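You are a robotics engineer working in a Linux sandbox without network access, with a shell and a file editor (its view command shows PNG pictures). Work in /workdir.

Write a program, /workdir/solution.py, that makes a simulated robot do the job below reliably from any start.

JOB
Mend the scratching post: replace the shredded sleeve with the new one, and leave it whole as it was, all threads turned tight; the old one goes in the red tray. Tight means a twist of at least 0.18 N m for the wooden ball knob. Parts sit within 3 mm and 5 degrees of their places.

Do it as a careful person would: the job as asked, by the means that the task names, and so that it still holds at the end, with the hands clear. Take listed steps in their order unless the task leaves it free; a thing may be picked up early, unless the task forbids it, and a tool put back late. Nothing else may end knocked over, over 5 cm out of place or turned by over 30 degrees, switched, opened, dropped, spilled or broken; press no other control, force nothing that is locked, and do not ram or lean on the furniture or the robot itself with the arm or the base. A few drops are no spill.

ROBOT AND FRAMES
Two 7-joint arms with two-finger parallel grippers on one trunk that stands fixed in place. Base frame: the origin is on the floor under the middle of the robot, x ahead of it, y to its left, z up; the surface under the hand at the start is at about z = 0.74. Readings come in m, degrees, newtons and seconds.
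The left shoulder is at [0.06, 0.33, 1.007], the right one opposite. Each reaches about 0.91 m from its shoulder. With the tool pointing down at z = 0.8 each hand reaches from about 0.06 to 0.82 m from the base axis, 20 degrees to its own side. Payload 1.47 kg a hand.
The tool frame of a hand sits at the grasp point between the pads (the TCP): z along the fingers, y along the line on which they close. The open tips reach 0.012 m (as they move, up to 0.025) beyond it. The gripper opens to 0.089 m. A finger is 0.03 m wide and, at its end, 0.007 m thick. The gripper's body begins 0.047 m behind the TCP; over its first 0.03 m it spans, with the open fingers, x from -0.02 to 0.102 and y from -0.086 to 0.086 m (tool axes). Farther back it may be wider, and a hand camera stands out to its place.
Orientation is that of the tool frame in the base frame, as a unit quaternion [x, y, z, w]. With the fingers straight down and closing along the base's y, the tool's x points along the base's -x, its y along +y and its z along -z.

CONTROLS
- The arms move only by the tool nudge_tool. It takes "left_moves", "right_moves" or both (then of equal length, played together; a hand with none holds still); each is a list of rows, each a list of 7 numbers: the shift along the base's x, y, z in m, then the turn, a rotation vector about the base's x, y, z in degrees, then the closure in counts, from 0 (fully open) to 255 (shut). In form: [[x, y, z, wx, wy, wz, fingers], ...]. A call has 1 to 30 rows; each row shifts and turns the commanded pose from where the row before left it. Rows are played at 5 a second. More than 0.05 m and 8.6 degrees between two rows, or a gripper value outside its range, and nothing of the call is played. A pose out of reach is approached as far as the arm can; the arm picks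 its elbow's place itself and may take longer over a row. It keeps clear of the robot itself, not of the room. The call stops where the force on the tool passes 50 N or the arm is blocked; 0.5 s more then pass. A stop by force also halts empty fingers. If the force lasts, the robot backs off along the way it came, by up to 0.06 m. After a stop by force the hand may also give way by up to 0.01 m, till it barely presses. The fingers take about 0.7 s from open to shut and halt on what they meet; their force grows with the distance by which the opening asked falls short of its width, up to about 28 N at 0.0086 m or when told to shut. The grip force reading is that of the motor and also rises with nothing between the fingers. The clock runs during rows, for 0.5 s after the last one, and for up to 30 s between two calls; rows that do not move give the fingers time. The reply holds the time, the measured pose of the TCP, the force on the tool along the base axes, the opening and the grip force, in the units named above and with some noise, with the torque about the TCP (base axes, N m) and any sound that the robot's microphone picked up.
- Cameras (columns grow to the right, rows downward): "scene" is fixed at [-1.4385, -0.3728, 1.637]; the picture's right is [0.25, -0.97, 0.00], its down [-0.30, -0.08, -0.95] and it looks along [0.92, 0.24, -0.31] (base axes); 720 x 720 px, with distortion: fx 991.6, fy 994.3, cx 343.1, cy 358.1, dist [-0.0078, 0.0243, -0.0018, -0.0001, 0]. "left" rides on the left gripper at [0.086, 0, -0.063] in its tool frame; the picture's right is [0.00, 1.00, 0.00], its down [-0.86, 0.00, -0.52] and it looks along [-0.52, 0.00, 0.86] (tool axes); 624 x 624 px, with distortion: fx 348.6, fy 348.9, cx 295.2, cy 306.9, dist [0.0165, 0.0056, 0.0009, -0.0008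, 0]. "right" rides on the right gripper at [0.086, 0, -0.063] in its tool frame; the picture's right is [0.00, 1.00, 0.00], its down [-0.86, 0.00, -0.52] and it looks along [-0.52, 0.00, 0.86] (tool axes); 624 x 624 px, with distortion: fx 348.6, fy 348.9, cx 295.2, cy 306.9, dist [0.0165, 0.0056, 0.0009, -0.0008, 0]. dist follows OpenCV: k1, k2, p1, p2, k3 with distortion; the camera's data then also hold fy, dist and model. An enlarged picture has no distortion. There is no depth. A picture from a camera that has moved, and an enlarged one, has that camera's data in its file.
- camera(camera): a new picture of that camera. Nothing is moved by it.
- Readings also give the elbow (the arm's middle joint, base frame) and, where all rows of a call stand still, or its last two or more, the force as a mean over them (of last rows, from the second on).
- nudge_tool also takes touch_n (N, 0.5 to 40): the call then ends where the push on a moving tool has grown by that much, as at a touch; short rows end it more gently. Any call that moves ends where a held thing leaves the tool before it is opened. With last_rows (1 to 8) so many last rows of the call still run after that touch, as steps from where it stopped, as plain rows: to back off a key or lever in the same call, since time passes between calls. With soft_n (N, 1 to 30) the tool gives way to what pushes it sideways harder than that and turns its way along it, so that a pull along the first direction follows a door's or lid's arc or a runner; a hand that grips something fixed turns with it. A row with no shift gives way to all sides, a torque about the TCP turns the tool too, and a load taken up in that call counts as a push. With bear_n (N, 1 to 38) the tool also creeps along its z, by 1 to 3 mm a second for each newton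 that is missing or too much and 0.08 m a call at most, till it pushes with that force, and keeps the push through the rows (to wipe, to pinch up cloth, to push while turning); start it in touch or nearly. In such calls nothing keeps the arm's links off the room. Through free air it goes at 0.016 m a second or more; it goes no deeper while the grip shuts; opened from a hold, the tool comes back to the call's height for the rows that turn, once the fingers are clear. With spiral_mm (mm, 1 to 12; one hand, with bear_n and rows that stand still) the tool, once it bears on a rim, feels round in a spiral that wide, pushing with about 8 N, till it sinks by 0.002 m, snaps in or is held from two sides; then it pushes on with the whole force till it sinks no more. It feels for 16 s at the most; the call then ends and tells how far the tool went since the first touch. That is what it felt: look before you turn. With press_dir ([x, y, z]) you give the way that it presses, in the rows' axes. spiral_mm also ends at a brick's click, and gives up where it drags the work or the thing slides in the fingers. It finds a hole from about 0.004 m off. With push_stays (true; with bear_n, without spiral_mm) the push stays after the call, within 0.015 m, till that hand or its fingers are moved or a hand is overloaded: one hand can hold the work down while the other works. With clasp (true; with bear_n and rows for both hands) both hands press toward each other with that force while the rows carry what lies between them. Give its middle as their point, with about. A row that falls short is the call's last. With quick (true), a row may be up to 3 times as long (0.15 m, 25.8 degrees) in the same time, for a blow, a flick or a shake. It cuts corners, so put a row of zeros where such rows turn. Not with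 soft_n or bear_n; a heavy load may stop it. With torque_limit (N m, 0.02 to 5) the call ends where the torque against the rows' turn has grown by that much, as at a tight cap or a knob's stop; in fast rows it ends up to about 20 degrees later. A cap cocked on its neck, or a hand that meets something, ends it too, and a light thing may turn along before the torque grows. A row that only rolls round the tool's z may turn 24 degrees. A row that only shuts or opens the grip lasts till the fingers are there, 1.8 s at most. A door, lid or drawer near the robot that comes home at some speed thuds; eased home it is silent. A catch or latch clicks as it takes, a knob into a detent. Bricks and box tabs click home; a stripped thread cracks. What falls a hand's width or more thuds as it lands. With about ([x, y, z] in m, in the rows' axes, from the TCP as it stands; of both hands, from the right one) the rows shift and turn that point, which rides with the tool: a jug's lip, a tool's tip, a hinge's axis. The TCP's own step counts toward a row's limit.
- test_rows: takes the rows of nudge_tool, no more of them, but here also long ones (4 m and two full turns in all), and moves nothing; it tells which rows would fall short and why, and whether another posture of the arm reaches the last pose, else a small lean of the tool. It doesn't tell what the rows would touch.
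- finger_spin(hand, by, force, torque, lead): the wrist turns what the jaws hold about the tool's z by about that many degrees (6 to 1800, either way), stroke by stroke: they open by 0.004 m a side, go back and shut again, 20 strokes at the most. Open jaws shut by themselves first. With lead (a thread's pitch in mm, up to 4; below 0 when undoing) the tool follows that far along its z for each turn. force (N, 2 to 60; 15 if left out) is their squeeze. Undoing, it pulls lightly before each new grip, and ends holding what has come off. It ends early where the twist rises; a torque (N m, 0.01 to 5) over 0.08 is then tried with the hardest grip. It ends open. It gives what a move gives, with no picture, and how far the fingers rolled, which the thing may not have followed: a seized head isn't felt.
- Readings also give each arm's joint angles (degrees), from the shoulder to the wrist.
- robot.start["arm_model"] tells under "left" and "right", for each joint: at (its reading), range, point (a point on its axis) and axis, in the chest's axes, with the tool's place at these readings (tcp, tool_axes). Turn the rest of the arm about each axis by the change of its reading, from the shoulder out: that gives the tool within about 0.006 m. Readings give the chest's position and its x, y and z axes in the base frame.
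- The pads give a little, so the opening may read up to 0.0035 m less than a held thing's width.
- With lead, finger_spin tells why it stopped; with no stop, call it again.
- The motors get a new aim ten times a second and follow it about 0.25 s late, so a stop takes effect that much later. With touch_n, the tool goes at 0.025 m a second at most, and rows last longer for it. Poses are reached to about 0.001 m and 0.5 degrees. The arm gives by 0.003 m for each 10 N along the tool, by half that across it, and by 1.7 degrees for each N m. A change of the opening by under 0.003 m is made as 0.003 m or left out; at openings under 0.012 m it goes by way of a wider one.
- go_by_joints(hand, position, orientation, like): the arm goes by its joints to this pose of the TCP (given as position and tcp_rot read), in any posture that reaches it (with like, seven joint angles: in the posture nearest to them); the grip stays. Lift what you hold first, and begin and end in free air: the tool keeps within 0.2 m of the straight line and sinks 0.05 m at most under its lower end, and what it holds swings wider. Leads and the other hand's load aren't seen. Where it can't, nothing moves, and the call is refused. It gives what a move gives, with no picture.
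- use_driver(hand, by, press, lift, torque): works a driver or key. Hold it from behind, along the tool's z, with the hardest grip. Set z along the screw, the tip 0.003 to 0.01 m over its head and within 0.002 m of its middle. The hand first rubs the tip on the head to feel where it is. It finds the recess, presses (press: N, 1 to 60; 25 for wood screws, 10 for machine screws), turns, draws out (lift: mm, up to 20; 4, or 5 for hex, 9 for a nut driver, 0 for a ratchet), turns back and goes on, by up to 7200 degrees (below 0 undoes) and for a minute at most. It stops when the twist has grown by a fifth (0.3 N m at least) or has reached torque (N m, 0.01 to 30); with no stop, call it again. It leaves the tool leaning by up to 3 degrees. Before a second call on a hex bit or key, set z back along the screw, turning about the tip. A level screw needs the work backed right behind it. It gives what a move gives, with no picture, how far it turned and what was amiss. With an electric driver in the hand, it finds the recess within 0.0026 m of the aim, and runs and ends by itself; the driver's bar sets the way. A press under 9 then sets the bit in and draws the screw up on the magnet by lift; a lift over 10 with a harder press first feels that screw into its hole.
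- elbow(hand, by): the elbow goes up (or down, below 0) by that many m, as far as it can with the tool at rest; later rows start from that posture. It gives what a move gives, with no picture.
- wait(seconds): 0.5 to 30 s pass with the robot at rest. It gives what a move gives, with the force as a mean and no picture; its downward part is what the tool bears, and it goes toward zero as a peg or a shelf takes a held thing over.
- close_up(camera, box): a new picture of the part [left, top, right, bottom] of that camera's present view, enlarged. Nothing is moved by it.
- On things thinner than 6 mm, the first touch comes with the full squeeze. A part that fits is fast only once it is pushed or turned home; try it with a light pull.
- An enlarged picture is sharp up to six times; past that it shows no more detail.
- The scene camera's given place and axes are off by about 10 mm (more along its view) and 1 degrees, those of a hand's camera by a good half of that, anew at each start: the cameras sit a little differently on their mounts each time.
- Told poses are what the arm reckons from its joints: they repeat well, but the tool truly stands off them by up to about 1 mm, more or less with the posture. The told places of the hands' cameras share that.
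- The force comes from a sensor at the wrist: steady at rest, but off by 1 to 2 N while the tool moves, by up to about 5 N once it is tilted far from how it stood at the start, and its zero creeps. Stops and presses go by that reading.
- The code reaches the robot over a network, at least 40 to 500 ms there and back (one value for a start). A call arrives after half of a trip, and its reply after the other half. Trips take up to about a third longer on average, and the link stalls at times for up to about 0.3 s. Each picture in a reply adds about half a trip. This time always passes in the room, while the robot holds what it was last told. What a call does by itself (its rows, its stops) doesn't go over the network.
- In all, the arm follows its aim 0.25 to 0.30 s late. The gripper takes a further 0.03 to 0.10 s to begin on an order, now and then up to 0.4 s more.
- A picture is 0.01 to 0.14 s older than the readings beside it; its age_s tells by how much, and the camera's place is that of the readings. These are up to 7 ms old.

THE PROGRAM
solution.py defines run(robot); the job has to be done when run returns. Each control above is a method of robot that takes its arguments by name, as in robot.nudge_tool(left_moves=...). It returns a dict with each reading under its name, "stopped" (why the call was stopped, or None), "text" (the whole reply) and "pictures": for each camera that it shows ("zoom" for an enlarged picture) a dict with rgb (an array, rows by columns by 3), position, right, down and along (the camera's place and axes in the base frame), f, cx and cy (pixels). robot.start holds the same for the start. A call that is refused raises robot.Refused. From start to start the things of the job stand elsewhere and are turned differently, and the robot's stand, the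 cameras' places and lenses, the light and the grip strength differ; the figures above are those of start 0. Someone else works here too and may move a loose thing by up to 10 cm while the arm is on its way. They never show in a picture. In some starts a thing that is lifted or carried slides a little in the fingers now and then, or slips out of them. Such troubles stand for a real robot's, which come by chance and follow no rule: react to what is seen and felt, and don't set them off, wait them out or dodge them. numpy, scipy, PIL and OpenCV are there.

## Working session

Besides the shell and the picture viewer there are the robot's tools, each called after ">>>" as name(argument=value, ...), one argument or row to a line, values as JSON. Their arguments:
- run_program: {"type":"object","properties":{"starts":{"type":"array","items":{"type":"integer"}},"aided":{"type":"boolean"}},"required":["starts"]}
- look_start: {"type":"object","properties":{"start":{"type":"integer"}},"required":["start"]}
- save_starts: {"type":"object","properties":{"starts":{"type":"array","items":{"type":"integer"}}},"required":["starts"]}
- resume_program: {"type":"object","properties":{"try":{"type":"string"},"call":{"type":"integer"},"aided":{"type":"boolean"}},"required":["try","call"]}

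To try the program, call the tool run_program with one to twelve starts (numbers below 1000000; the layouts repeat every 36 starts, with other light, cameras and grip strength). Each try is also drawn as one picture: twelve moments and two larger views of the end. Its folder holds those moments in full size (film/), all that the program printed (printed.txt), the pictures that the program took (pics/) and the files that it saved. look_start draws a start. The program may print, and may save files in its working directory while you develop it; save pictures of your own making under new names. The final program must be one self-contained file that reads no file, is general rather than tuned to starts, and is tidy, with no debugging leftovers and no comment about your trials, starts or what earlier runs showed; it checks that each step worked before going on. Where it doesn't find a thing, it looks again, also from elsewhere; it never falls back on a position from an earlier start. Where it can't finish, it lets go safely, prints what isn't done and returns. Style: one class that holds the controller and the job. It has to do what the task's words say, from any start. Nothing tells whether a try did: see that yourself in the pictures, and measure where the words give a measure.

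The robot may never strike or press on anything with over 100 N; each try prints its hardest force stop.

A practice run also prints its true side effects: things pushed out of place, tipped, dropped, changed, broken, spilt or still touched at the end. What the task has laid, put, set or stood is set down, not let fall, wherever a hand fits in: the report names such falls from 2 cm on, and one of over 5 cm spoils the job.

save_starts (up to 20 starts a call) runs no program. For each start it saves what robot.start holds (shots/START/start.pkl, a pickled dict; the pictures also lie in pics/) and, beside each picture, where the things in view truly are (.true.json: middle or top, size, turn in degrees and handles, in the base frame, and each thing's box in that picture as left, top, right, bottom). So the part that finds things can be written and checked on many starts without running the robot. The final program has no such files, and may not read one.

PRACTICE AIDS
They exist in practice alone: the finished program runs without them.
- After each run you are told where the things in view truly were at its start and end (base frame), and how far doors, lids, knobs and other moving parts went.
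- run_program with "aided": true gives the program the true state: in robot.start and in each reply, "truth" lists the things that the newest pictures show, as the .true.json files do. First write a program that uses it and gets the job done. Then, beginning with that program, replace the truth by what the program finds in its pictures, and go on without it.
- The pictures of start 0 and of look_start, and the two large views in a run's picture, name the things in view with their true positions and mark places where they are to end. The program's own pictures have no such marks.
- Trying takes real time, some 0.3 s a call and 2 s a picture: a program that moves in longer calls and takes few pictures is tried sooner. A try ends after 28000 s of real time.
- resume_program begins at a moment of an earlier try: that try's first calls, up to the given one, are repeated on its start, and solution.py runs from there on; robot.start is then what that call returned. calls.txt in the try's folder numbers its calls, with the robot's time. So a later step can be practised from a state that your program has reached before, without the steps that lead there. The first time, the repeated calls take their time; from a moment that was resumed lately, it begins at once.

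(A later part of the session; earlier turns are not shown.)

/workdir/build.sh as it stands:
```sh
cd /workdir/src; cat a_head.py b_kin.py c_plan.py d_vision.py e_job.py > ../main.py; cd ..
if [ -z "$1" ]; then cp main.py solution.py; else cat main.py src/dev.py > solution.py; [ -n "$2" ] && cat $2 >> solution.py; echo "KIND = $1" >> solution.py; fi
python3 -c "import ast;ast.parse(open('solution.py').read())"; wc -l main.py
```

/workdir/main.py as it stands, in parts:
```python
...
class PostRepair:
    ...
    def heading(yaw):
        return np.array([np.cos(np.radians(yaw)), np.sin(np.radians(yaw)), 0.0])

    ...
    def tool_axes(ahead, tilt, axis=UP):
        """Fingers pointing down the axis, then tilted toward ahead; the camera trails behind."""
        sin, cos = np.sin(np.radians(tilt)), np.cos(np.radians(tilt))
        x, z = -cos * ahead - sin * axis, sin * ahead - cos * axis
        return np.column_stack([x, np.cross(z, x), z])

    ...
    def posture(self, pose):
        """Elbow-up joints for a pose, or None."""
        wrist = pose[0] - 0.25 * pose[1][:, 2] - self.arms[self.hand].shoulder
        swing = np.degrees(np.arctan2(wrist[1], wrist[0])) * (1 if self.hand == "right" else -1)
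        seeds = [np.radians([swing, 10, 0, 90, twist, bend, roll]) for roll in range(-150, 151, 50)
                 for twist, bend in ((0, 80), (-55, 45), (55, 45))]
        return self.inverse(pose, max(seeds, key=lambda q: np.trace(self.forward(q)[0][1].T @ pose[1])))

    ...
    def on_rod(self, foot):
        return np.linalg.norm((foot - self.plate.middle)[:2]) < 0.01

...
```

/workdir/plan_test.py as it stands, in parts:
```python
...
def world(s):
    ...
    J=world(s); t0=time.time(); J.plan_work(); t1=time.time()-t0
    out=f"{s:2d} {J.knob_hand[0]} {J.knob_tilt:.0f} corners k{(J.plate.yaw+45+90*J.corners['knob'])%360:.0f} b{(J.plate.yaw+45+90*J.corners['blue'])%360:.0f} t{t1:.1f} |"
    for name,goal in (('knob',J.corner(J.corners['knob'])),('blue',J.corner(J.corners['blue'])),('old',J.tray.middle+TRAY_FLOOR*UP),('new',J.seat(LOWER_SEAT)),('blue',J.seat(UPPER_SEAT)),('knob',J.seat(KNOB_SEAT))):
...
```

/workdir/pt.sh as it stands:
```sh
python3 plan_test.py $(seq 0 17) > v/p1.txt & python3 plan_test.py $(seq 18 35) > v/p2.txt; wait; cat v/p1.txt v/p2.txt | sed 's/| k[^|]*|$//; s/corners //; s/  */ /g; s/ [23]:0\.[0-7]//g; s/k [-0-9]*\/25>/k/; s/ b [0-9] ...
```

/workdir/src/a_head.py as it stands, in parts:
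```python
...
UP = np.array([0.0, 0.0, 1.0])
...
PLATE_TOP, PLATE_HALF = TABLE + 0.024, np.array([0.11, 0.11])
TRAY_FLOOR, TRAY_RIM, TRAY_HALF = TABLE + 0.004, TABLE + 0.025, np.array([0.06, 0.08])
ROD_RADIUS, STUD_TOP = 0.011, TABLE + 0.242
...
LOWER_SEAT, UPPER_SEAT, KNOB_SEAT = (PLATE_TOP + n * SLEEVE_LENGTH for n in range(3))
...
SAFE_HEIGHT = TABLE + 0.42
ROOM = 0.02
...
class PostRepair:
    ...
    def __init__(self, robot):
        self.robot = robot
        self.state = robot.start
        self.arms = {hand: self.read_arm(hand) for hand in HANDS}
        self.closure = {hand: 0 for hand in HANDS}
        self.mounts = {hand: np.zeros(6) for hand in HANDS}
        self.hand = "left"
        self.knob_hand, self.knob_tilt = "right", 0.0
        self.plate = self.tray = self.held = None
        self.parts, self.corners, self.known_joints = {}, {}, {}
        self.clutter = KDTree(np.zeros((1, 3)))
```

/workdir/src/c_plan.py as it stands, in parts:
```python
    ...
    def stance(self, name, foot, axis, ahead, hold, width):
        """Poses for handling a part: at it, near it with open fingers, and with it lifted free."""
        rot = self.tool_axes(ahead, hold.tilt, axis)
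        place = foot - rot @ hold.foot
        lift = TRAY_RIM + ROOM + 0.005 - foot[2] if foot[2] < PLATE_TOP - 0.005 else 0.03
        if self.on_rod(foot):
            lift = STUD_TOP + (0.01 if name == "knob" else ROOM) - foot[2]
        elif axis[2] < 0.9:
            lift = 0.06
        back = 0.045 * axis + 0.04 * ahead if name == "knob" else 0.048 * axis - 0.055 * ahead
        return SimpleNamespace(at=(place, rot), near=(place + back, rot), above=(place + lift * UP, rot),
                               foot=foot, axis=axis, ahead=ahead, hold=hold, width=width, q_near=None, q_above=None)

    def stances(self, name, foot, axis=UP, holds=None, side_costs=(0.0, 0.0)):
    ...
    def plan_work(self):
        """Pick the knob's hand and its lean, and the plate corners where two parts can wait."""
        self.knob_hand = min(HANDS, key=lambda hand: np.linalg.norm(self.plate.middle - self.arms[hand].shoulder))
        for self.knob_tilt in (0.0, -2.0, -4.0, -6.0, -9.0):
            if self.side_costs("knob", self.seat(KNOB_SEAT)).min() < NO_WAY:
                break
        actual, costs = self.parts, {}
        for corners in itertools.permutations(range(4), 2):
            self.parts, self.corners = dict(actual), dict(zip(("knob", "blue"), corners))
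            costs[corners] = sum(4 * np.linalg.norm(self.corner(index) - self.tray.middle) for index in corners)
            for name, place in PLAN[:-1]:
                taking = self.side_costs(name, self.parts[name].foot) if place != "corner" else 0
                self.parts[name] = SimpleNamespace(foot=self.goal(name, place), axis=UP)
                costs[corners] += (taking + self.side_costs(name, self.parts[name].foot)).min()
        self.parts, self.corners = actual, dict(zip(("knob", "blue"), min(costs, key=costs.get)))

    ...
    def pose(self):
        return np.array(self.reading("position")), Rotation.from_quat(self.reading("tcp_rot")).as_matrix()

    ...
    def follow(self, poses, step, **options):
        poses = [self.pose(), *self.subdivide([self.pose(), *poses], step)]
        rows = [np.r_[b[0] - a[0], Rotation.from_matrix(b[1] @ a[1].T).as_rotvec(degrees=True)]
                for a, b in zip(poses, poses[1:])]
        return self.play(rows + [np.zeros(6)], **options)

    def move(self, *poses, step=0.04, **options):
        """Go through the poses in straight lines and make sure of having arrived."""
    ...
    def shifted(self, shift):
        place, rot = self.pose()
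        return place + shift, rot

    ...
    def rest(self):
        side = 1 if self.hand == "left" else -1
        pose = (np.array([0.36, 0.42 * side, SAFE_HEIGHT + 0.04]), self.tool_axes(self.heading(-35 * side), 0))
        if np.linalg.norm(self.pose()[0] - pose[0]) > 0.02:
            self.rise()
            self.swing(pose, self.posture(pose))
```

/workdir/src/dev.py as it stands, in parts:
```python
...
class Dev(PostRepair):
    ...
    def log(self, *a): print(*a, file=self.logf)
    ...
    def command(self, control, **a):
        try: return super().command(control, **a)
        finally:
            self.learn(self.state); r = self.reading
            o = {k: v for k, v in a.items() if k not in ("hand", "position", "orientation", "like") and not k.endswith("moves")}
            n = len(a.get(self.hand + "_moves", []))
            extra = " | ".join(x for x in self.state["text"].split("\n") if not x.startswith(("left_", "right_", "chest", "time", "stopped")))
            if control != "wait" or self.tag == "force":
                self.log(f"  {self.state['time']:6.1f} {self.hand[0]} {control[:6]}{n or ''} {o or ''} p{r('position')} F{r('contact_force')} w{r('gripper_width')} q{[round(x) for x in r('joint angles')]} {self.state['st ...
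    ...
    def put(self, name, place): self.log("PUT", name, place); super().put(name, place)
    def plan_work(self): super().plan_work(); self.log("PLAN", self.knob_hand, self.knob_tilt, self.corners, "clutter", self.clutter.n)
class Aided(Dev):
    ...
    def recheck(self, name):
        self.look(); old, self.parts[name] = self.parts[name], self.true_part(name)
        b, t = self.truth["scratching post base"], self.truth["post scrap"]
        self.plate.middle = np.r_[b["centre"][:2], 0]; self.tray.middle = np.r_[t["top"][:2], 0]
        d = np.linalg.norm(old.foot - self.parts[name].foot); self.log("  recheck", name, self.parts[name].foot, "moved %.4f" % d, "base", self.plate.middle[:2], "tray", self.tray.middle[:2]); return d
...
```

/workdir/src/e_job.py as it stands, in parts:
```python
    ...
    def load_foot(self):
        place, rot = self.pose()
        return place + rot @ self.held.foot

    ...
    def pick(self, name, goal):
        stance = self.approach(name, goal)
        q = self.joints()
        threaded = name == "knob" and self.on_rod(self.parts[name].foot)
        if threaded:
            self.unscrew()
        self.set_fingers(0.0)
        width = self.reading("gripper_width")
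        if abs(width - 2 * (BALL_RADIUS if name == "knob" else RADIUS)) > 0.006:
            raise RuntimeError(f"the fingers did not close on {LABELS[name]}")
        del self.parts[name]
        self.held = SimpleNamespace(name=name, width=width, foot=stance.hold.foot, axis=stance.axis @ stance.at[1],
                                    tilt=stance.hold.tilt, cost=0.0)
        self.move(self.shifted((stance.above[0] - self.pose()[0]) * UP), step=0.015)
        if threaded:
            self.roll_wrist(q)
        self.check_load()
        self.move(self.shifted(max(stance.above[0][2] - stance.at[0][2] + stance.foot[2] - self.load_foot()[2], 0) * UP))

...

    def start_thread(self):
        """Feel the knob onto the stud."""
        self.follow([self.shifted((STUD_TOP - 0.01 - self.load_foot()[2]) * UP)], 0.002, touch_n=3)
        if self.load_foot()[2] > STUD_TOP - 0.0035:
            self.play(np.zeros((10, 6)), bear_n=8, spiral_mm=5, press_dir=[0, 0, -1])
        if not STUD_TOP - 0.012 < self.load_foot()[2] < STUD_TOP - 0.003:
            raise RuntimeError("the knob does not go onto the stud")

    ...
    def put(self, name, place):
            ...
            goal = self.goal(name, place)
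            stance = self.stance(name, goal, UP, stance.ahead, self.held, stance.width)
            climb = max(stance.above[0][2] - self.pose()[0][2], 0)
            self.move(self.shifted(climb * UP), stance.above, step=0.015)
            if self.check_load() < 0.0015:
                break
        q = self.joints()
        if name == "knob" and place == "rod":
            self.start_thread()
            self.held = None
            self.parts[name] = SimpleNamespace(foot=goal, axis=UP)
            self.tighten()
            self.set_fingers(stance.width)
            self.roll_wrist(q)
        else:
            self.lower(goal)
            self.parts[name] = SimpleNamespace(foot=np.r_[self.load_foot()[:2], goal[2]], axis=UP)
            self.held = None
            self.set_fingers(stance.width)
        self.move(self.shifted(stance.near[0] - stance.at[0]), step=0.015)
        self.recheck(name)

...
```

```bash
cd /workdir && python3 - <<'EOF'
import re
def sub(f,a,b,n=1):
    s=open(f).read(); assert a in s,(f,a); open(f,'w').write(s.replace(a,b,n))
sub('src/a_head.py','self.knob_hand, self.knob_tilt = "right", 0.0','self.knob_hand, self.knob_tilt, self.knob_lean = "right", 0.0, 0.0')
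sub('src/c_plan.py','''        rot = self.tool_axes(ahead, hold.tilt, axis)
        place = foot - rot @ hold.foot
        lift = TRAY_RIM + ROOM + 0.005 - foot[2] if foot[2] < PLATE_TOP - 0.005 else 0.03
        if self.on_rod(foot):
            lift = STUD_TOP + (0.01 if name == "knob" else ROOM) - foot[2]
        elif axis[2] < 0.9:
            lift = 0.06
        back = 0.045 * axis + 0.04 * ahead if name == "knob" else 0.048 * axis - 0.055 * ahead
        return SimpleNamespace(at=(place, rot), near=(place + back, rot), above=(place + lift * UP, rot),
                               foot=foot, axis=axis, ahead=ahead, hold=hold, width=width, q_near=None, q_above=None)
''','''        rot = raised = self.tool_axes(ahead, hold.tilt, axis)
        place = foot - rot @ hold.foot
        lift = TRAY_RIM + ROOM + 0.005 - foot[2] if foot[2] < PLATE_TOP - 0.005 else 0.03
        if self.on_rod(foot) and name == "knob":
            lift, raised = STUD_TOP + 0.01 - foot[2], self.tool_axes(ahead, hold.tilt + self.knob_lean)
        elif self.on_rod(foot):
            lift = STUD_TOP + ROOM - foot[2]
        elif axis[2] < 0.9:
            lift = 0.06
        back = 0.045 * axis + 0.04 * ahead if name == "knob" else 0.048 * axis - 0.055 * ahead
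        return SimpleNamespace(at=(place, rot), near=(place + back, raised),
                               above=(foot + lift * UP - raised @ hold.foot, raised),
                               foot=foot, axis=axis, ahead=ahead, hold=hold, width=width, q_near=None, q_above=None)
''')
sub('src/c_plan.py','''        for self.knob_tilt in (0.0, -2.0, -4.0, -6.0, -9.0):
''','''        for self.knob_tilt, self.knob_lean in itertools.product((0.0, -1.0, -3.0), (0.0, -2.0, -4.0)):
''')
sub('src/c_plan.py','''        pose = (np.array([0.36, 0.42 * side, SAFE_HEIGHT + 0.04]), self.tool_axes(self.heading(-35 * side), 0))''',
'''        pose = (np.array([0.3, 0.56 * side, SAFE_HEIGHT + 0.04]), self.tool_axes(self.heading(0), 0))''')
sub('src/e_job.py','''        self.move(self.shifted((stance.above[0] - self.pose()[0]) * UP), step=0.015)
        if threaded:
''','''        self.move((stance.above[0], stance.above[1] @ stance.at[1].T @ self.pose()[1]), step=0.015)
        if threaded:
''')
sub('src/e_job.py','''    def start_thread(self):
        """Feel the knob onto the stud."""
        self.follow([self.shifted((STUD_TOP - 0.01 - self.load_foot()[2]) * UP)], 0.002, touch_n=3)
''','''    def start_thread(self, stance):
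        """Feel the knob onto the stud."""
        place, rot = stance.at
        self.follow([(place + (STUD_TOP - depth - KNOB_SEAT) * UP, rot) for depth in (0.002, 0.01)], 0.002, touch_n=3)
''')
sub('src/e_job.py','self.start_thread()','self.start_thread(stance)')
sub('src/e_job.py','''        self.move(self.shifted(stance.near[0] - stance.at[0]), step=0.015)
        self.recheck(name)''','''        self.move((self.pose()[0] + stance.near[0] - stance.at[0], stance.near[1]), step=0.015)
        self.recheck(name)''')
sub('src/dev.py','self.knob_hand, self.knob_tilt,','self.knob_hand, self.knob_tilt, self.knob_lean,')
sub('src/dev.py','''extra = " | ".join(x for x in self.state["text"].split("\\n") if not x.startswith(("left_", "right_", "chest", "time", "stopped")))''','''extra = " | ".join(x for x in self.state["text"].split("\\n") if not x.startswith(("left", "right", "chest", "time", "stopped")))''')
sub('plan_test.py','{J.knob_tilt:.0f}','{J.knob_tilt:.0f}/{J.knob_lean:.0f}')
EOF
python3 plan_test.py 23 31 30 12; python3 - <<'EOF'
import sys; sys.path.insert(0,'/workdir')
from plan_test import *
J=world(12)
for h,side in (('left',1),('right',-1)):
    J.hand=h
    for y in (-60,-35,0,30,60):
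        q=J.posture((np.array([0.3,0.56*side,1.2]),J.tool_axes(J.heading(y*side),0))); print(h,y,None if q is None else np.degrees(q).round())
EOF
```

```text
23 r 0/-2 corners k237 b327 t4.4 | k -150/25>-170/22 3:0.0 | b   90/58>  80/38 3:0.0 | o  -30/32> -10/40 3:0.2 | n  -30/38> -30/32 3:0.2 | b   80/38>  90/58 3:0.0 | k -170/22>-150/25 3:0.2 |
31 r 0/-2 corners k143 b53 t4.7 | k -160/25>-160/22 3:0.0 | b  -40/58> -40/29 3:0.1 | o   80/33> 130/31 3:0.0 | n  110/40>  80/33 3:0.1 | b  -40/29> -40/58 3:0.0 | k -160/22>-160/25 3:0.1 |
30 l 0/0 corners k94 b274 t4.0 | k  150/25> 150/22 3:0.0 | b   90/58>  80/54 3:0.1 | o  -30/34> -10/35 3:0.1 | n  -20/31> -20/32 3:0.3 | b   80/54>  90/58 3:0.1 | k  150/22> 150/25 3:0.1 |
12 l 0/0 corners k49 b319 t3.9 | k  170/25> 110/22 3:0.1 | b  110/58> 100/54 3:0.0 | o   -0/32> 130/30 NOROUTE | n  -10/40>  10/32 3:0.1 | b  100/54> 110/58 3:0.2 | k  110/22> 170/25 3:0.0 |
left -60 [-44. -22.  -0. 100.  -0. 102.  76.]
left -35 [-44. -22.  -0. 100.  -0. 102. 101.]
left 0 [-44. -22.  -0. 100.  -0. 102. 136.]
left 30 [-44. -22.   0. 100.   0. 102. 166.]
left 60 [ -44.  -22.   -0.  100.   -0.  102. -164.]
right -60 [-44. -22.  -0. 100.  -0. 102.  76.]
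right -35 [-44. -22.   0. 100.   0. 102. 101.]
right 0 [-44. -22.  -0. 100.  -0. 102. 136.]
right 30 [-44. -22.   0. 100.   0. 102. 166.]
right 60 [ -44.  -22.   -0.  100.   -0.  102. -164.]
```

```bash
cd /workdir && sed -i 's/SAFE_HEIGHT + 0.04\]), self.tool_axes(self.heading(0), 0))/SAFE_HEIGHT + 0.04]), self.tool_axes(self.heading(-45 * side), 0))/' src/c_plan.py && bash build.sh Aided
```

```text
749 main.py
```

>>> run_program(
  starts=[12,23,31,37,39,40,43,50,54,58,61,64],
  aided=true,
)

```text
start 12: the program ran to its end; ended at 598 s after 100 calls; force stops 0; side effects: post worn is still touched; picture: runs/017_start12/film.png
truly, at the start (base frame, m): scratching post base middle [0.535, 0.262, 0.861], turned 4.0 degrees; new sleeve middle [0.418, 0.068, 0.791], turned 36.0 degrees; blue sleeve middle [0.535, 0.262, 0.917], turned 4.0 degrees; wooden ball knob middle [0.535, 0.262, 0.997], turned 4.0 degrees; shredded sleeve middle [0.535, 0.262, 0.815], turned 4.0 degrees; post scrap top [0.307, 0.294, 0.744], turned 29.0 degrees
truly, at the end (base frame, m): scratching post base middle [0.534, 0.262, 0.861], turned 4.0 degrees; new sleeve middle [0.418, 0.068, 0.791], turned 36.0 degrees; blue sleeve middle [0.624, 0.185, 0.815], turned -7.0 degrees; wooden ball knob middle [0.458, 0.173, 0.793], turned 115.0 degrees; shredded sleeve middle [0.503, 0.223, 1.139], turned 4.0 degrees; post scrap top [0.307, 0.294, 0.744], turned 29.0 degrees; leaflet middle [0.426, 0.582, 0.873], turned 17.0 degrees; yellow lolly mould middle [0.682, 0.344, 0.779], turned 5.0 degrees; purple lolly mould middle [0.725, 0.287, 0.779], turned 5.0 degrees
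Trying again: it found no way there; nothing moved.
)
                 ~~~~~~~~~~~~~~~~~~~~~~~~~~~~^^^^^^^^^^^^^
           ~~~~~~~~~~~~^^
Refused: it found no way there; nothing moved

start 23: the program ran to its end; ended at 784 s after 190 calls; force stops 0; side effects: none; picture: runs/017_start23/film.png
truly, at the start (base frame, m): scratching post base middle [0.655, -0.021, 0.861], turned 12.0 degrees; new sleeve middle [0.385, -0.113, 0.791], turned -100.0 degrees; blue sleeve middle [0.655, -0.021, 0.917], turned 12.0 degrees; wooden ball knob middle [0.655, -0.021, 0.997], turned 12.0 degrees; shredded sleeve middle [0.655, -0.021, 0.815], turned 12.0 degrees; post scrap top [0.406, 0.055, 0.744], turned -1.0 degrees; leaflet middle [0.554, 0.305, 0.873], turned 3.0 degrees; red tray middle [0.406, 0.055, 0.752], turned -1.0 degrees
truly, at the end (base frame, m): scratching post base middle [0.656, -0.022, 0.861], turned 15.0 degrees; new sleeve middle [0.656, -0.022, 0.815], turned -96.0 degrees; blue sleeve middle [0.657, -0.021, 0.917], turned 15.0 degrees; wooden ball knob middle [0.656, -0.022, 0.997], turned -112.0 degrees; shredded sleeve middle [0.407, 0.055, 0.795], turned 29.0 degrees; post scrap top [0.406, 0.055, 0.744], turned -1.0 degrees

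start 31: the program ran to its end; ended at 657 s after 188 calls; force stops 0; side effects: none; picture: runs/017_start31/film.png
truly, at the start (base frame, m): scratching post base middle [0.664, -0.06, 0.861], turned 8.0 degrees; new sleeve middle [0.366, -0.131, 0.791], turned -98.0 degrees; blue sleeve middle [0.664, -0.06, 0.917], turned 8.0 degrees; wooden ball knob middle [0.664, -0.06, 0.997], turned 8.0 degrees; shredded sleeve middle [0.664, -0.06, 0.815], turned 8.0 degrees; post scrap top [0.428, 0.018, 0.744], turned -16.0 degrees
truly, at the end (base frame, m): scratching post base middle [0.665, -0.06, 0.861], turned 8.0 degrees; new sleeve middle [0.666, -0.06, 0.815], turned -128.0 degrees; blue sleeve middle [0.665, -0.061, 0.917], turned 9.0 degrees; wooden ball knob middle [0.665, -0.06, 0.997], turned -8.0 degrees; shredded sleeve middle [0.428, 0.018, 0.795], turned 58.0 degrees; post scrap top [0.428, 0.018, 0.744], turned -16.0 degrees

start 37: the program ran to its end; ended at 736 s after 203 calls; force stops 0; side effects: none; picture: runs/017_start37/film.png
truly, at the start (base frame, m): scratching post base middle [0.588, 0.066, 0.861], turned 7.0 degrees; new sleeve middle [0.455, -0.133, 0.791], turned -16.0 degrees; blue sleeve middle [0.588, 0.066, 0.917], turned 7.0 degrees; wooden ball knob middle [0.588, 0.066, 0.997], turned 7.0 degrees; shredded sleeve middle [0.588, 0.066, 0.815], turned 7.0 degrees; post scrap top [0.357, 0.149, 0.744], turned -13.0 degrees; red tray middle [0.357, 0.149, 0.752], turned -13.0 degrees
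truly, at the end (base frame, m): scratching post base middle [0.588, 0.066, 0.861], turned 7.0 degrees; new sleeve middle [0.588, 0.068, 0.815], turned -7.0 degrees; blue sleeve middle [0.588, 0.066, 0.917], turned 37.0 degrees; wooden ball knob middle [0.588, 0.066, 0.997], turned 178.0 degrees; shredded sleeve middle [0.357, 0.149, 0.795], turned -3.0 degrees; post scrap top [0.357, 0.149, 0.744], turned -13.0 degrees

start 39: the program ran to its end; ended at 746 s after 187 calls; force stops 0; side effects: none; picture: runs/017_start39/film.png
truly, at the start (base frame, m): scratching post base middle [0.626, -0.073, 0.861], turned -31.0 degrees; new sleeve middle [0.364, 0.044, 0.791], turned 5.0 degrees; blue sleeve middle [0.626, -0.073, 0.917], turned -31.0 degrees; wooden ball knob middle [0.626, -0.073, 0.997], turned -31.0 degrees; shredded sleeve middle [0.626, -0.073, 0.815], turned -31.0 degrees; post scrap top [0.489, 0.136, 0.744], turned -50.0 degrees
truly, at the end (base frame, m): scratching post base middle [0.626, -0.073, 0.861], turned -31.0 degrees; new sleeve middle [0.627, -0.073, 0.815], turned -20.0 degrees; blue sleeve middle [0.627, -0.073, 0.917], turned -34.0 degrees; wooden ball knob middle [0.626, -0.073, 0.997], turned -72.0 degrees; shredded sleeve middle [0.489, 0.137, 0.795], turned -3.0 degrees; post scrap top [0.489, 0.136, 0.744], turned -50.0 degrees

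start 40: the program ran to its end; ended at 675 s after 210 calls; force stops 0; side effects: none; picture: runs/017_start40/film.png
truly, at the start (base frame, m): scratching post base middle [0.592, -0.082, 0.861], turned -14.0 degrees; new sleeve middle [0.408, -0.136, 0.791], turned 101.0 degrees; blue sleeve middle [0.592, -0.082, 0.917], turned -14.0 degrees; wooden ball knob middle [0.592, -0.082, 0.997], turned -14.0 degrees; shredded sleeve middle [0.592, -0.082, 0.815], turned -14.0 degrees; post scrap top [0.38, 0.086, 0.744], turned -16.0 degrees
truly, at the end (base frame, m): scratching post base middle [0.592, -0.082, 0.861], turned -14.0 degrees; new sleeve middle [0.592, -0.082, 0.815], turned 123.0 degrees; blue sleeve middle [0.592, -0.083, 0.917], turned -14.0 degrees; wooden ball knob middle [0.592, -0.082, 0.997], turned 145.0 degrees; shredded sleeve middle [0.38, 0.087, 0.795], turned -4.0 degrees; post scrap top [0.38, 0.086, 0.744], turned -16.0 degrees

start 43: the program ran to its end; ended at 526 s after 185 calls; force stops 0; side effects: post new is still touched; picture: runs/017_start43/film.png
truly, at the start (base frame, m): scratching post base middle [0.62, -0.148, 0.861], turned -21.0 degrees; new sleeve middle [0.38, -0.21, 0.791], turned -147.0 degrees; blue sleeve middle [0.62, -0.148, 0.917], turned -21.0 degrees; wooden ball knob middle [0.62, -0.148, 0.997], turned -21.0 degrees; shredded sleeve middle [0.62, -0.148, 0.815], turned -21.0 degrees; post scrap top [0.405, -0.013, 0.744], turned -11.0 degrees
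truly, at the end (base frame, m): scratching post base middle [0.628, -0.149, 0.861], turned -12.0 degrees; new sleeve middle [0.629, -0.15, 0.816], turned -177.0 degrees; blue sleeve middle [0.58, -0.041, 0.815], turned -3.0 degrees; wooden ball knob middle [0.669, -0.255, 0.793], turned 168.0 degrees; shredded sleeve middle [0.404, -0.011, 0.795], turned 47.0 degrees; post scrap top [0.405, -0.013, 0.744], turned -11.0 degrees; purple lolly mould middle [0.827, -0.094, 0.779], turned -13.0 degrees; yellow lolly mould middle [0.804, -0.027, 0.779], turned -13.0 degrees; red tray middle [0.405, -0.013, 0.752], turned -11.0 degrees; red lolly mould middle [0.878, -0.043, 0.779], turned -13.0 degrees; green lolly mould middle [0.902, -0.111, 0.779], turned -13.0 degrees; blue lolly mould middle [0.952, -0.06, 0.779], turned -13.0 degrees; orange lolly mould middle [0.976, -0.128, 0.779], turned -13.0 degrees; white carrying handle middle [1.023, 0.013, 0.807], turned 2.0 degrees; leaflet middle [0.678, 0.29, 0.873], turned -23.0 degrees
Trying again: the new sleeve does not come to rest in its place.
  ~~~~~~~~~~~^^^^^^^^^^^^^
  File "solution.py", line 708, in put
    self.lower(goal)
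    ~~~~~~~~~~^^^^^^
  File "solution.py", line 663, in lower
    raise RuntimeError(f"{LABELS[self.held.name]} does not come to rest in its place")
RuntimeError: the new sleeve does not come to rest in its place

start 50: the program ran to its end; ended at 347 s after 92 calls; force stops 0; side effects: post base is still touched; picture: runs/017_start50/film.png
truly, at the start (base frame, m): scratching post base middle [0.54, 0.013, 0.861], turned 2.0 degrees; new sleeve middle [0.324, -0.057, 0.791], turned -180.0 degrees; blue sleeve middle [0.54, 0.013, 0.917], turned 2.0 degrees; wooden ball knob middle [0.54, 0.013, 0.997], turned 2.0 degrees; shredded sleeve middle [0.54, 0.013, 0.815], turned 2.0 degrees; post scrap top [0.325, 0.113, 0.744], turned -10.0 degrees; red tray middle [0.325, 0.113, 0.752], turned -10.0 degrees
truly, at the end (base frame, m): scratching post base middle [0.54, 0.013, 0.861], turned 2.0 degrees; new sleeve middle [0.324, -0.057, 0.791], turned -180.0 degrees; blue sleeve middle [0.62, 0.099, 0.815], turned -18.0 degrees; wooden ball knob middle [0.454, 0.096, 0.793], turned 29.0 degrees; shredded sleeve middle [0.54, 0.014, 0.815], turned 4.0 degrees; post scrap top [0.325, 0.113, 0.744], turned -10.0 degrees; purple lolly mould middle [0.762, 0.101, 0.779], turned -6.0 degrees; yellow lolly mould middle [0.73, 0.166, 0.779], turned -6.0 degrees; red tray middle [0.325, 0.113, 0.752], turned -10.0 degrees; red lolly mould middle [0.806, 0.158, 0.779], turned -6.0 degrees; green lolly mould middle [0.837, 0.093, 0.779], turned -6.0 degrees; blue lolly mould middle [0.882, 0.15, 0.779], turned -6.0 degrees; orange lolly mould middle [0.913, 0.085, 0.779], turned -6.0 degrees
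Trying again: the shredded sleeve slipped out of the fingers.
ion.py", line 764, in command
    try: return super().command(control, **a)
                ~~~~~~~~~~~~~~~^^^^^^^^^^^^^^
  File "solution.py", line 403, in command
    raise RuntimeError(f"{LABELS[lost.name]} slipped out of the fingers")
RuntimeError: the shredded sleeve slipped out of the fingers

start 54: the program ran to its end; ended at 679 s after 200 calls; force stops 0; side effects: none; picture: runs/017_start54/film.png
truly, at the start (base frame, m): scratching post base middle [0.582, 0.131, 0.861], turned 5.0 degrees; new sleeve middle [0.538, -0.067, 0.791], turned 68.0 degrees; blue sleeve middle [0.582, 0.131, 0.917], turned 5.0 degrees; wooden ball knob middle [0.582, 0.131, 0.997], turned 5.0 degrees; shredded sleeve middle [0.582, 0.131, 0.815], turned 5.0 degrees; post scrap top [0.351, -0.005, 0.744], turned -13.0 degrees; red tray middle [0.351, -0.005, 0.752], turned -13.0 degrees
truly, at the end (base frame, m): scratching post base middle [0.582, 0.131, 0.861], turned 5.0 degrees; new sleeve middle [0.582, 0.131, 0.815], turned 79.0 degrees; blue sleeve middle [0.582, 0.131, 0.917], turned 4.0 degrees; wooden ball knob middle [0.582, 0.131, 0.997], turned -14.0 degrees; shredded sleeve middle [0.351, -0.005, 0.795], turned 24.0 degrees; post scrap top [0.351, -0.005, 0.744], turned -13.0 degrees

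start 58: the program ran to its end; ended at 675 s after 197 calls; force stops 0; side effects: none; picture: runs/017_start58/film.png
truly, at the start (base frame, m): scratching post base middle [0.528, 0.049, 0.861], turned 16.0 degrees; new sleeve middle [0.325, -0.14, 0.791], turned 20.0 degrees; blue sleeve middle [0.528, 0.049, 0.917], turned 16.0 degrees; wooden ball knob middle [0.528, 0.049, 0.997], turned 16.0 degrees; shredded sleeve middle [0.528, 0.049, 0.815], turned 16.0 degrees; post scrap top [0.295, 0.008, 0.744], turned 5.0 degrees
truly, at the end (base frame, m): scratching post base middle [0.528, 0.049, 0.861], turned 16.0 degrees; new sleeve middle [0.528, 0.049, 0.815], turned 0.0 degrees; blue sleeve middle [0.528, 0.05, 0.917], turned 15.0 degrees; wooden ball knob middle [0.528, 0.049, 0.997], turned -4.0 degrees; shredded sleeve middle [0.295, 0.009, 0.795], turned 56.0 degrees; post scrap top [0.295, 0.008, 0.744], turned 5.0 degrees

start 61: the program ran to its end; ended at 662 s after 189 calls; force stops 0; side effects: none; picture: runs/017_start61/film.png
truly, at the start (base frame, m): scratching post base middle [0.595, -0.12, 0.861], turned -10.0 degrees; new sleeve middle [0.353, -0.185, 0.791], turned -34.0 degrees; blue sleeve middle [0.595, -0.12, 0.917], turned -10.0 degrees; wooden ball knob middle [0.595, -0.12, 0.997], turned -10.0 degrees; shredded sleeve middle [0.595, -0.12, 0.815], turned -10.0 degrees; post scrap top [0.372, -0.023, 0.744], turned -24.0 degrees
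truly, at the end (base frame, m): scratching post base middle [0.595, -0.12, 0.861], turned -10.0 degrees; new sleeve middle [0.595, -0.119, 0.815], turned -64.0 degrees; blue sleeve middle [0.596, -0.12, 0.917], turned -10.0 degrees; wooden ball knob middle [0.595, -0.12, 0.997], turned -26.0 degrees; shredded sleeve middle [0.372, -0.023, 0.795], turned 31.0 degrees; post scrap top [0.372, -0.023, 0.744], turned -24.0 degrees

start 64: the program ran to its end; ended at 636 s after 184 calls; force stops 0; side effects: none; picture: runs/017_start64/film.png
truly, at the start (base frame, m): scratching post base middle [0.591, -0.155, 0.861], turned -45.0 degrees; new sleeve middle [0.315, -0.218, 0.791], turned 95.0 degrees; blue sleeve middle [0.591, -0.155, 0.917], turned -45.0 degrees; wooden ball knob middle [0.591, -0.155, 0.997], turned -45.0 degrees; shredded sleeve middle [0.591, -0.155, 0.815], turned -45.0 degrees; post scrap top [0.424, -0.004, 0.744], turned -26.0 degrees; red tray middle [0.424, -0.004, 0.752], turned -26.0 degrees
truly, at the end (base frame, m): scratching post base middle [0.591, -0.155, 0.861], turned -45.0 degrees; new sleeve middle [0.591, -0.155, 0.815], turned 55.0 degrees; blue sleeve middle [0.592, -0.155, 0.917], turned -45.0 degrees; wooden ball knob middle [0.591, -0.155, 0.997], turned -45.0 degrees; shredded sleeve middle [0.424, -0.004, 0.795], turned -45.0 degrees; post scrap top [0.424, -0.004, 0.744], turned -26.0 degrees
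```

```bash
cd /workdir && grep -A60 "PICK new" runs/017_start43/log.txt | cut -c1-170 | grep -v "^  File\|^    "; echo; grep -A14 "PICK old" runs/017_start50/log.txt | cut -c1-200|tail -8; grep -H "load\|recheck" runs/017_start*/log.txt | python3 -c "
import sys,re
for l in sys.stdin:
    if 'load' in l:
        v=[float(x) for x in re.findall(r'-?\d+\.\d*',l.split('[')[1].split(']')[0])]
        if max(map(abs,v))>0.0032 or int(l.split()[-1])>2: print(l.strip()[9:].replace('/log.txt',''))
    elif float(l.split('moved')[1].split()[0])>0.003: print(l.strip()[9:].replace('/log.txt',''))"
```

```text
PICK new
   444.3 r nudge_8  p[0.3898, -0.269, 0.8596] F[-2.1, 2.2, -0.7] w0.0888 q[-8, 1, -8, 143, 46, 70, 35]  
   445.4 r nudge_2  p[0.3901, -0.2686, 0.8598] F[-2.1, 2.3, -0.5] w0.0888 q[-8, 1, -8, 143, 46, 70, 35]  
  recheck new [ 0.38 -0.21  0.74] moved 0.0000 base [ 0.628 -0.149] tray [ 0.405 -0.013]
   450.2 r nudge_9 {'touch_n': 8} p[0.3814, -0.2156, 0.8114] F[-2.1, 1.9, -0.5] w0.0888 q[-3, 6, -2, 147, 56, 60, 31]  
  recheck new [ 0.38 -0.21  0.74] moved 0.0000 base [ 0.628 -0.149] tray [ 0.405 -0.013]
   453.3 r nudge_2  p[0.381, -0.2154, 0.8116] F[-2.2, 2.4, -0.4] w0.0557 q[-3, 6, -2, 147, 56, 60, 31]  
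   454.9 r nudge_5  p[0.3818, -0.2153, 0.8622] F[-2.4, 2.0, -1.5] w0.0557 q[-4, -3, -3, 147, 51, 66, 39]  
  load new shift [ 0.0005  0.0013 -0.    ] tilt 0
   457.1 r nudge_2  p[0.3817, -0.2152, 0.862] F[-2.3, 2.0, -1.8] w0.0557 q[-3, -3, -3, 147, 51, 65, 39]  
PUT new rod
   460.1 r nudge_11  p[0.5675, -0.1722, 1.0751] F[-3.2, 2.1, -0.4] w0.0557 q[0, -5, 3, 117, 53, 59, 86]  
   461.1 r nudge_2  p[0.5677, -0.1735, 1.0732] F[-3.0, 2.5, -0.3] w0.0557 q[-1, -4, 2, 117, 54, 59, 86]  
  load new shift [-0.0006 -0.0004  0.0008] tilt 0
   464.2 r nudge_7  p[0.6262, -0.1541, 1.0725] F[-3.4, 2.3, -0.3] w0.0557 q[1, 7, 4, 105, 53, 58, 89]  
  load new shift [-0.0001 -0.0001 -0.0005] tilt 0
   466.5 r wait {'seconds': 0.5} p[0.6261, -0.1543, 1.0727] F[-3.2, 2.4, -0.1] w0.0557 q[1, 7, 4, 105, 53, 58, 89]  
   473.1 r nudge_30 {'touch_n': 4} p[0.6261, -0.154, 0.9256] F[-3.0, 2.3, -0.1] w0.0557 q[1, 16, 6, 114, 65, 46, 70]  
   477.4 r nudge_18 {'touch_n': 4} p[0.6256, -0.1542, 0.8448] F[-3.2, 2.4, 1.1] w0.0557 q[0, 25, 7, 114, 72, 41, 59] stopped in row 18 (right hand): the force on the tool
   478.4 r wait {'seconds': 0.5} p[0.6256, -0.1541, 0.8448] F[-3.0, 2.2, 1.2] w0.0557 q[0, 25, 7, 114, 72, 41, 59]  
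   479.3 r nudge_1  p[0.6254, -0.1541, 0.8452] F[-2.7, 2.1, 0.2] w0.0557 q[0, 25, 7, 114, 72, 41, 59]  
   480.6 r nudge_9 {'touch_n': 3} p[0.6257, -0.154, 0.8447] F[-3.0, 1.9, 1.1] w0.0557 q[0, 25, 7, 114, 72, 41, 59] stopped in row 3 (right hand): the force on the tool ch
   481.6 r wait {'seconds': 0.5} p[0.6256, -0.154, 0.8447] F[-3.2, 2.1, 1.2] w0.0557 q[0, 25, 7, 114, 72, 41, 59]  
   482.4 r nudge_1  p[0.6255, -0.154, 0.8452] F[-3.1, 2.1, -0.5] w0.0557 q[0, 25, 7, 114, 72, 41, 59]  
   483.6 r nudge_9 {'touch_n': 3} p[0.6257, -0.154, 0.8447] F[-2.8, 2.3, 0.7] w0.0557 q[0, 25, 7, 114, 72, 41, 59] stopped in row 3 (right hand): the force on the tool ch
   484.6 r wait {'seconds': 0.5} p[0.6257, -0.1539, 0.8447] F[-3.2, 2.5, 0.8] w0.0557 q[0, 25, 7, 114, 72, 41, 59]  
   485.4 r nudge_1  p[0.6255, -0.1539, 0.8452] F[-2.8, 2.3, -0.3] w0.0557 q[0, 25, 7, 114, 72, 41, 59]  
   486.6 r nudge_9 {'touch_n': 3} p[0.6258, -0.1538, 0.8447] F[-2.7, 2.0, 0.7] w0.0557 q[0, 26, 7, 114, 72, 41, 59] stopped in row 3 (right hand): the force on the tool c
   487.7 r wait {'seconds': 0.5} p[0.6258, -0.1538, 0.8447] F[-3.0, 2.3, 0.7] w0.0557 q[0, 25, 7, 114, 72, 41, 59]  
   488.5 r nudge_1  p[0.6256, -0.1538, 0.8452] F[-2.9, 2.1, -0.3] w0.0557 q[0, 25, 7, 114, 72, 41, 59]  
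   489.8 r nudge_9 {'touch_n': 3} p[0.6259, -0.1537, 0.8447] F[-3.3, 2.4, 0.8] w0.0557 q[0, 26, 7, 114, 72, 41, 59] stopped in row 3 (right hand): the force on the tool c
   490.8 r wait {'seconds': 0.5} p[0.6258, -0.1537, 0.8447] F[-2.9, 2.3, 0.6] w0.0557 q[0, 26, 7, 114, 72, 41, 59]  
   491.6 r nudge_1  p[0.6257, -0.1537, 0.8452] F[-3.1, 2.1, -0.4] w0.0557 q[0, 25, 7, 114, 72, 41, 59]  
   492.8 r nudge_9 {'touch_n': 3} p[0.6259, -0.1537, 0.8447] F[-3.0, 2.4, 0.8] w0.0557 q[0, 26, 7, 114, 72, 41, 59] stopped in row 3 (right hand): the force on the tool c
   493.9 r wait {'seconds': 0.5} p[0.6259, -0.1537, 0.8447] F[-3.0, 2.5, 0.9] w0.0557 q[0, 26, 7, 114, 72, 41, 59]  
   494.7 r nudge_1  p[0.6257, -0.1537, 0.8452] F[-3.1, 2.2, -0.2] w0.0557 q[0, 25, 7, 114, 72, 41, 59]  
   495.9 r nudge_9 {'touch_n': 3} p[0.626, -0.154, 0.8447] F[-3.1, 2.3, 0.5] w0.0557 q[0, 26, 7, 114, 72, 41, 59] stopped in row 3 (right hand): the force on the tool cha
   497.0 r wait {'seconds': 0.5} p[0.6259, -0.154, 0.8447] F[-3.0, 2.3, 0.7] w0.0557 q[0, 26, 7, 114, 72, 41, 59]  
   497.8 r nudge_1  p[0.6258, -0.154, 0.8451] F[-2.8, 2.5, -0.4] w0.0557 q[0, 25, 7, 114, 72, 41, 59]  
   499.0 r nudge_9 {'touch_n': 3} p[0.626, -0.1539, 0.8447] F[-3.2, 2.4, 1.1] w0.0557 q[0, 26, 7, 114, 72, 41, 59] stopped in row 3 (right hand): the force on the tool ch
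   500.1 r wait {'seconds': 0.5} p[0.626, -0.1539, 0.8446] F[-3.2, 2.3, 1.2] w0.0557 q[0, 26, 7, 114, 72, 41, 59]  
   500.9 r nudge_1  p[0.6258, -0.1539, 0.8451] F[-3.0, 2.7, -0.1] w0.0557 q[0, 25, 7, 114, 72, 41, 59]  
   502.1 r nudge_9 {'touch_n': 3} p[0.6261, -0.1539, 0.8446] F[-2.9, 2.2, 0.8] w0.0557 q[0, 26, 7, 114, 72, 41, 59] stopped in row 3 (right hand): the force on the tool c
   503.2 r wait {'seconds': 0.5} p[0.6261, -0.1539, 0.8446] F[-3.2, 2.3, 0.9] w0.0557 q[0, 26, 7, 114, 72, 41, 59]  
   504.0 r nudge_1  p[0.6259, -0.1539, 0.8451] F[-3.0, 2.4, 0.0] w0.0557 q[0, 25, 7, 114, 72, 41, 59]  
   505.3 r nudge_9 {'touch_n': 3} p[0.626, -0.1539, 0.8446] F[-2.8, 2.0, 0.7] w0.0557 q[0, 26, 7, 114, 72, 41, 58] stopped in row 4 (right hand): the force on the tool ch
   506.3 r wait {'seconds': 0.5} p[0.626, -0.1539, 0.8446] F[-2.5, 2.0, 1.1] w0.0557 q[0, 26, 7, 114, 72, 41, 58]  
   507.1 r nudge_1  p[0.626, -0.1552, 0.8451] F[-2.9, 2.3, -0.1] w0.0557 q[0, 25, 7, 114, 72, 41, 59]  
   508.3 r nudge_9 {'touch_n': 3} p[0.6269, -0.1548, 0.8446] F[-3.0, 2.2, 0.7] w0.0557 q[0, 26, 7, 114, 72, 41, 59] stopped in row 3 (right hand): the force on the tool c
   509.4 r wait {'seconds': 0.5} p[0.6269, -0.1548, 0.8446] F[-3.2, 2.1, 0.7] w0.0557 q[0, 26, 7, 114, 72, 41, 59]  
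   510.2 r nudge_1  p[0.6269, -0.1547, 0.8456] F[-2.8, 2.1, -0.4] w0.0557 q[0, 26, 7, 114, 72, 41, 59]  
   511.3 r nudge_9 {'touch_n': 3} p[0.6267, -0.1547, 0.8446] F[-3.2, 2.1, 0.9] w0.0557 q[0, 26, 7, 114, 72, 41, 59] stopped in row 3 (right hand): the force on the tool c
   512.4 r wait {'seconds': 0.5} p[0.6267, -0.1547, 0.8446] F[-3.2, 2.1, 1.0] w0.0557 q[0, 26, 7, 114, 72, 41, 59]  
   513.2 r nudge_1  p[0.6266, -0.1547, 0.8451] F[-3.1, 2.3, -0.2] w0.0557 q[0, 26, 7, 114, 72, 41, 59]  
   514.4 r nudge_9 {'touch_n': 3} p[0.6269, -0.1546, 0.8446] F[-3.0, 2.1, 0.7] w0.0557 q[0, 26, 7, 114, 72, 41, 59] stopped in row 3 (right hand): the force on the tool c
   515.5 r wait {'seconds': 0.5} p[0.6269, -0.1546, 0.8446] F[-3.0, 2.4, 1.0] w0.0557 q[0, 26, 7, 114, 72, 41, 59]  
   516.3 r nudge_1  p[0.6267, -0.1545, 0.8451] F[-2.9, 2.1, 0.1] w0.0557 q[0, 26, 7, 114, 72, 41, 59]  
   517.5 r nudge_9 {'touch_n': 3} p[0.627, -0.1545, 0.8446] F[-3.0, 2.3, 0.5] w0.0557 q[0, 26, 7, 114, 72, 41, 59] stopped in row 3 (right hand): the force on the tool ch
   518.6 r wait {'seconds': 0.5} p[0.627, -0.1545, 0.8446] F[-2.8, 2.1, 1.1] w0.0557 q[0, 26, 7, 114, 72, 41, 59]  
   519.4 r nudge_1  p[0.6267, -0.1551, 0.845] F[-3.3, 2.2, -0.3] w0.0557 q[0, 26, 7, 114, 72, 41, 59]  
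   520.6 r nudge_9 {'touch_n': 3} p[0.6273, -0.1544, 0.8447] F[-3.6, 2.3, 0.2] w0.0557 q[0, 26, 7, 114, 72, 41, 58] stopped in row 3 (right hand): the force on the tool c

   340.4 r nudge_9 {'touch_n': 8} p[0.5408, 0.0089, 0.8364] F[0.4, -0.1, -0.8] w0.0888 q[19, 30, 4, 108, 63, 52, 56]  
  recheck old [0.54  0.013 0.764] moved 0.0000 base [0.54  0.013] tray [0.325 0.113]
   343.3 r nudge_2  p[0.5409, 0.0087, 0.8365] F[0.6, -0.2, -0.8] w0.0556 q[18, 30, 4, 108, 63, 52, 56]  
   346.5 r nudge_17  p[0.5408, 0.0081, 0.9892] F[0.3, 0.0, -0.9] w0.0184 q[18, 16, 2, 104, 54, 63, 73] stopped in row 11 (right hand): the held thing left the tool; the commanded pose is now the measu
Traceback (most recent call last):
  File "solution.py", line 803, in run
    try: J.mend()
         ~~~~~~^^
start12:  load knob shift [-0.001  -0.0006 -0.0049] tilt 0
start23:  load knob shift [-0.0013 -0.0002 -0.0031] tilt 4
start23:  load knob shift [-0.0015 -0.0009 -0.0003] tilt 3
start23:  load knob shift [-0.0002  0.0007  0.0005] tilt 3
start31:  load knob shift [ 0.0007 -0.0007 -0.0013] tilt 5
start31:  load knob shift [0.0022 0.0003 0.0015] tilt 6
start31:  load knob shift [-0.0005 -0.0003  0.0002] tilt 6
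start37:  load knob shift [-0.002  -0.     -0.0055] tilt 0
start39:  load knob shift [ 0.001  -0.0001  0.0011] tilt 4
start39:  load knob shift [ 0.0003 -0.0005 -0.0005] tilt 4
start39:  load blue shift [ 0.0002  0.0003 -0.0119] tilt 2
start39:  load old shift [-0.0002  0.0011 -0.0037] tilt 0
start39:  load blue shift [-0.0005  0.0003 -0.0048] tilt 0
start40:  load old shift [-0.0012 -0.0003 -0.009 ] tilt 1
start40:  load new shift [-0.0009  0.0008 -0.0058] tilt 2
start43:  load knob shift [-0.0004  0.     -0.0044] tilt 1
start43:  load knob shift [ 0.0014 -0.0012  0.0005] tilt 3
start43:  load knob shift [-0.001   0.0004  0.0002] tilt 3
start43:  recheck blue [ 0.628 -0.149  0.866] moved 0.0081 base [ 0.628 -0.149] tray [ 0.405 -0.013]
start43:  recheck old [ 0.628 -0.149  0.764] moved 0.0081 base [ 0.628 -0.149] tray [ 0.405 -0.013]
start43:  load old shift [ 0.0003 -0.0006 -0.0051] tilt 1
start50:  load knob shift [-0.0001  0.0011 -0.0007] tilt 3
start50:  load knob shift [-0.0002 -0.0005  0.0004] tilt 3
start50:  load knob shift [ 0.0004 -0.      0.0001] tilt 3
start54:  load knob shift [ 0.0003 -0.0001 -0.0035] tilt 0
```

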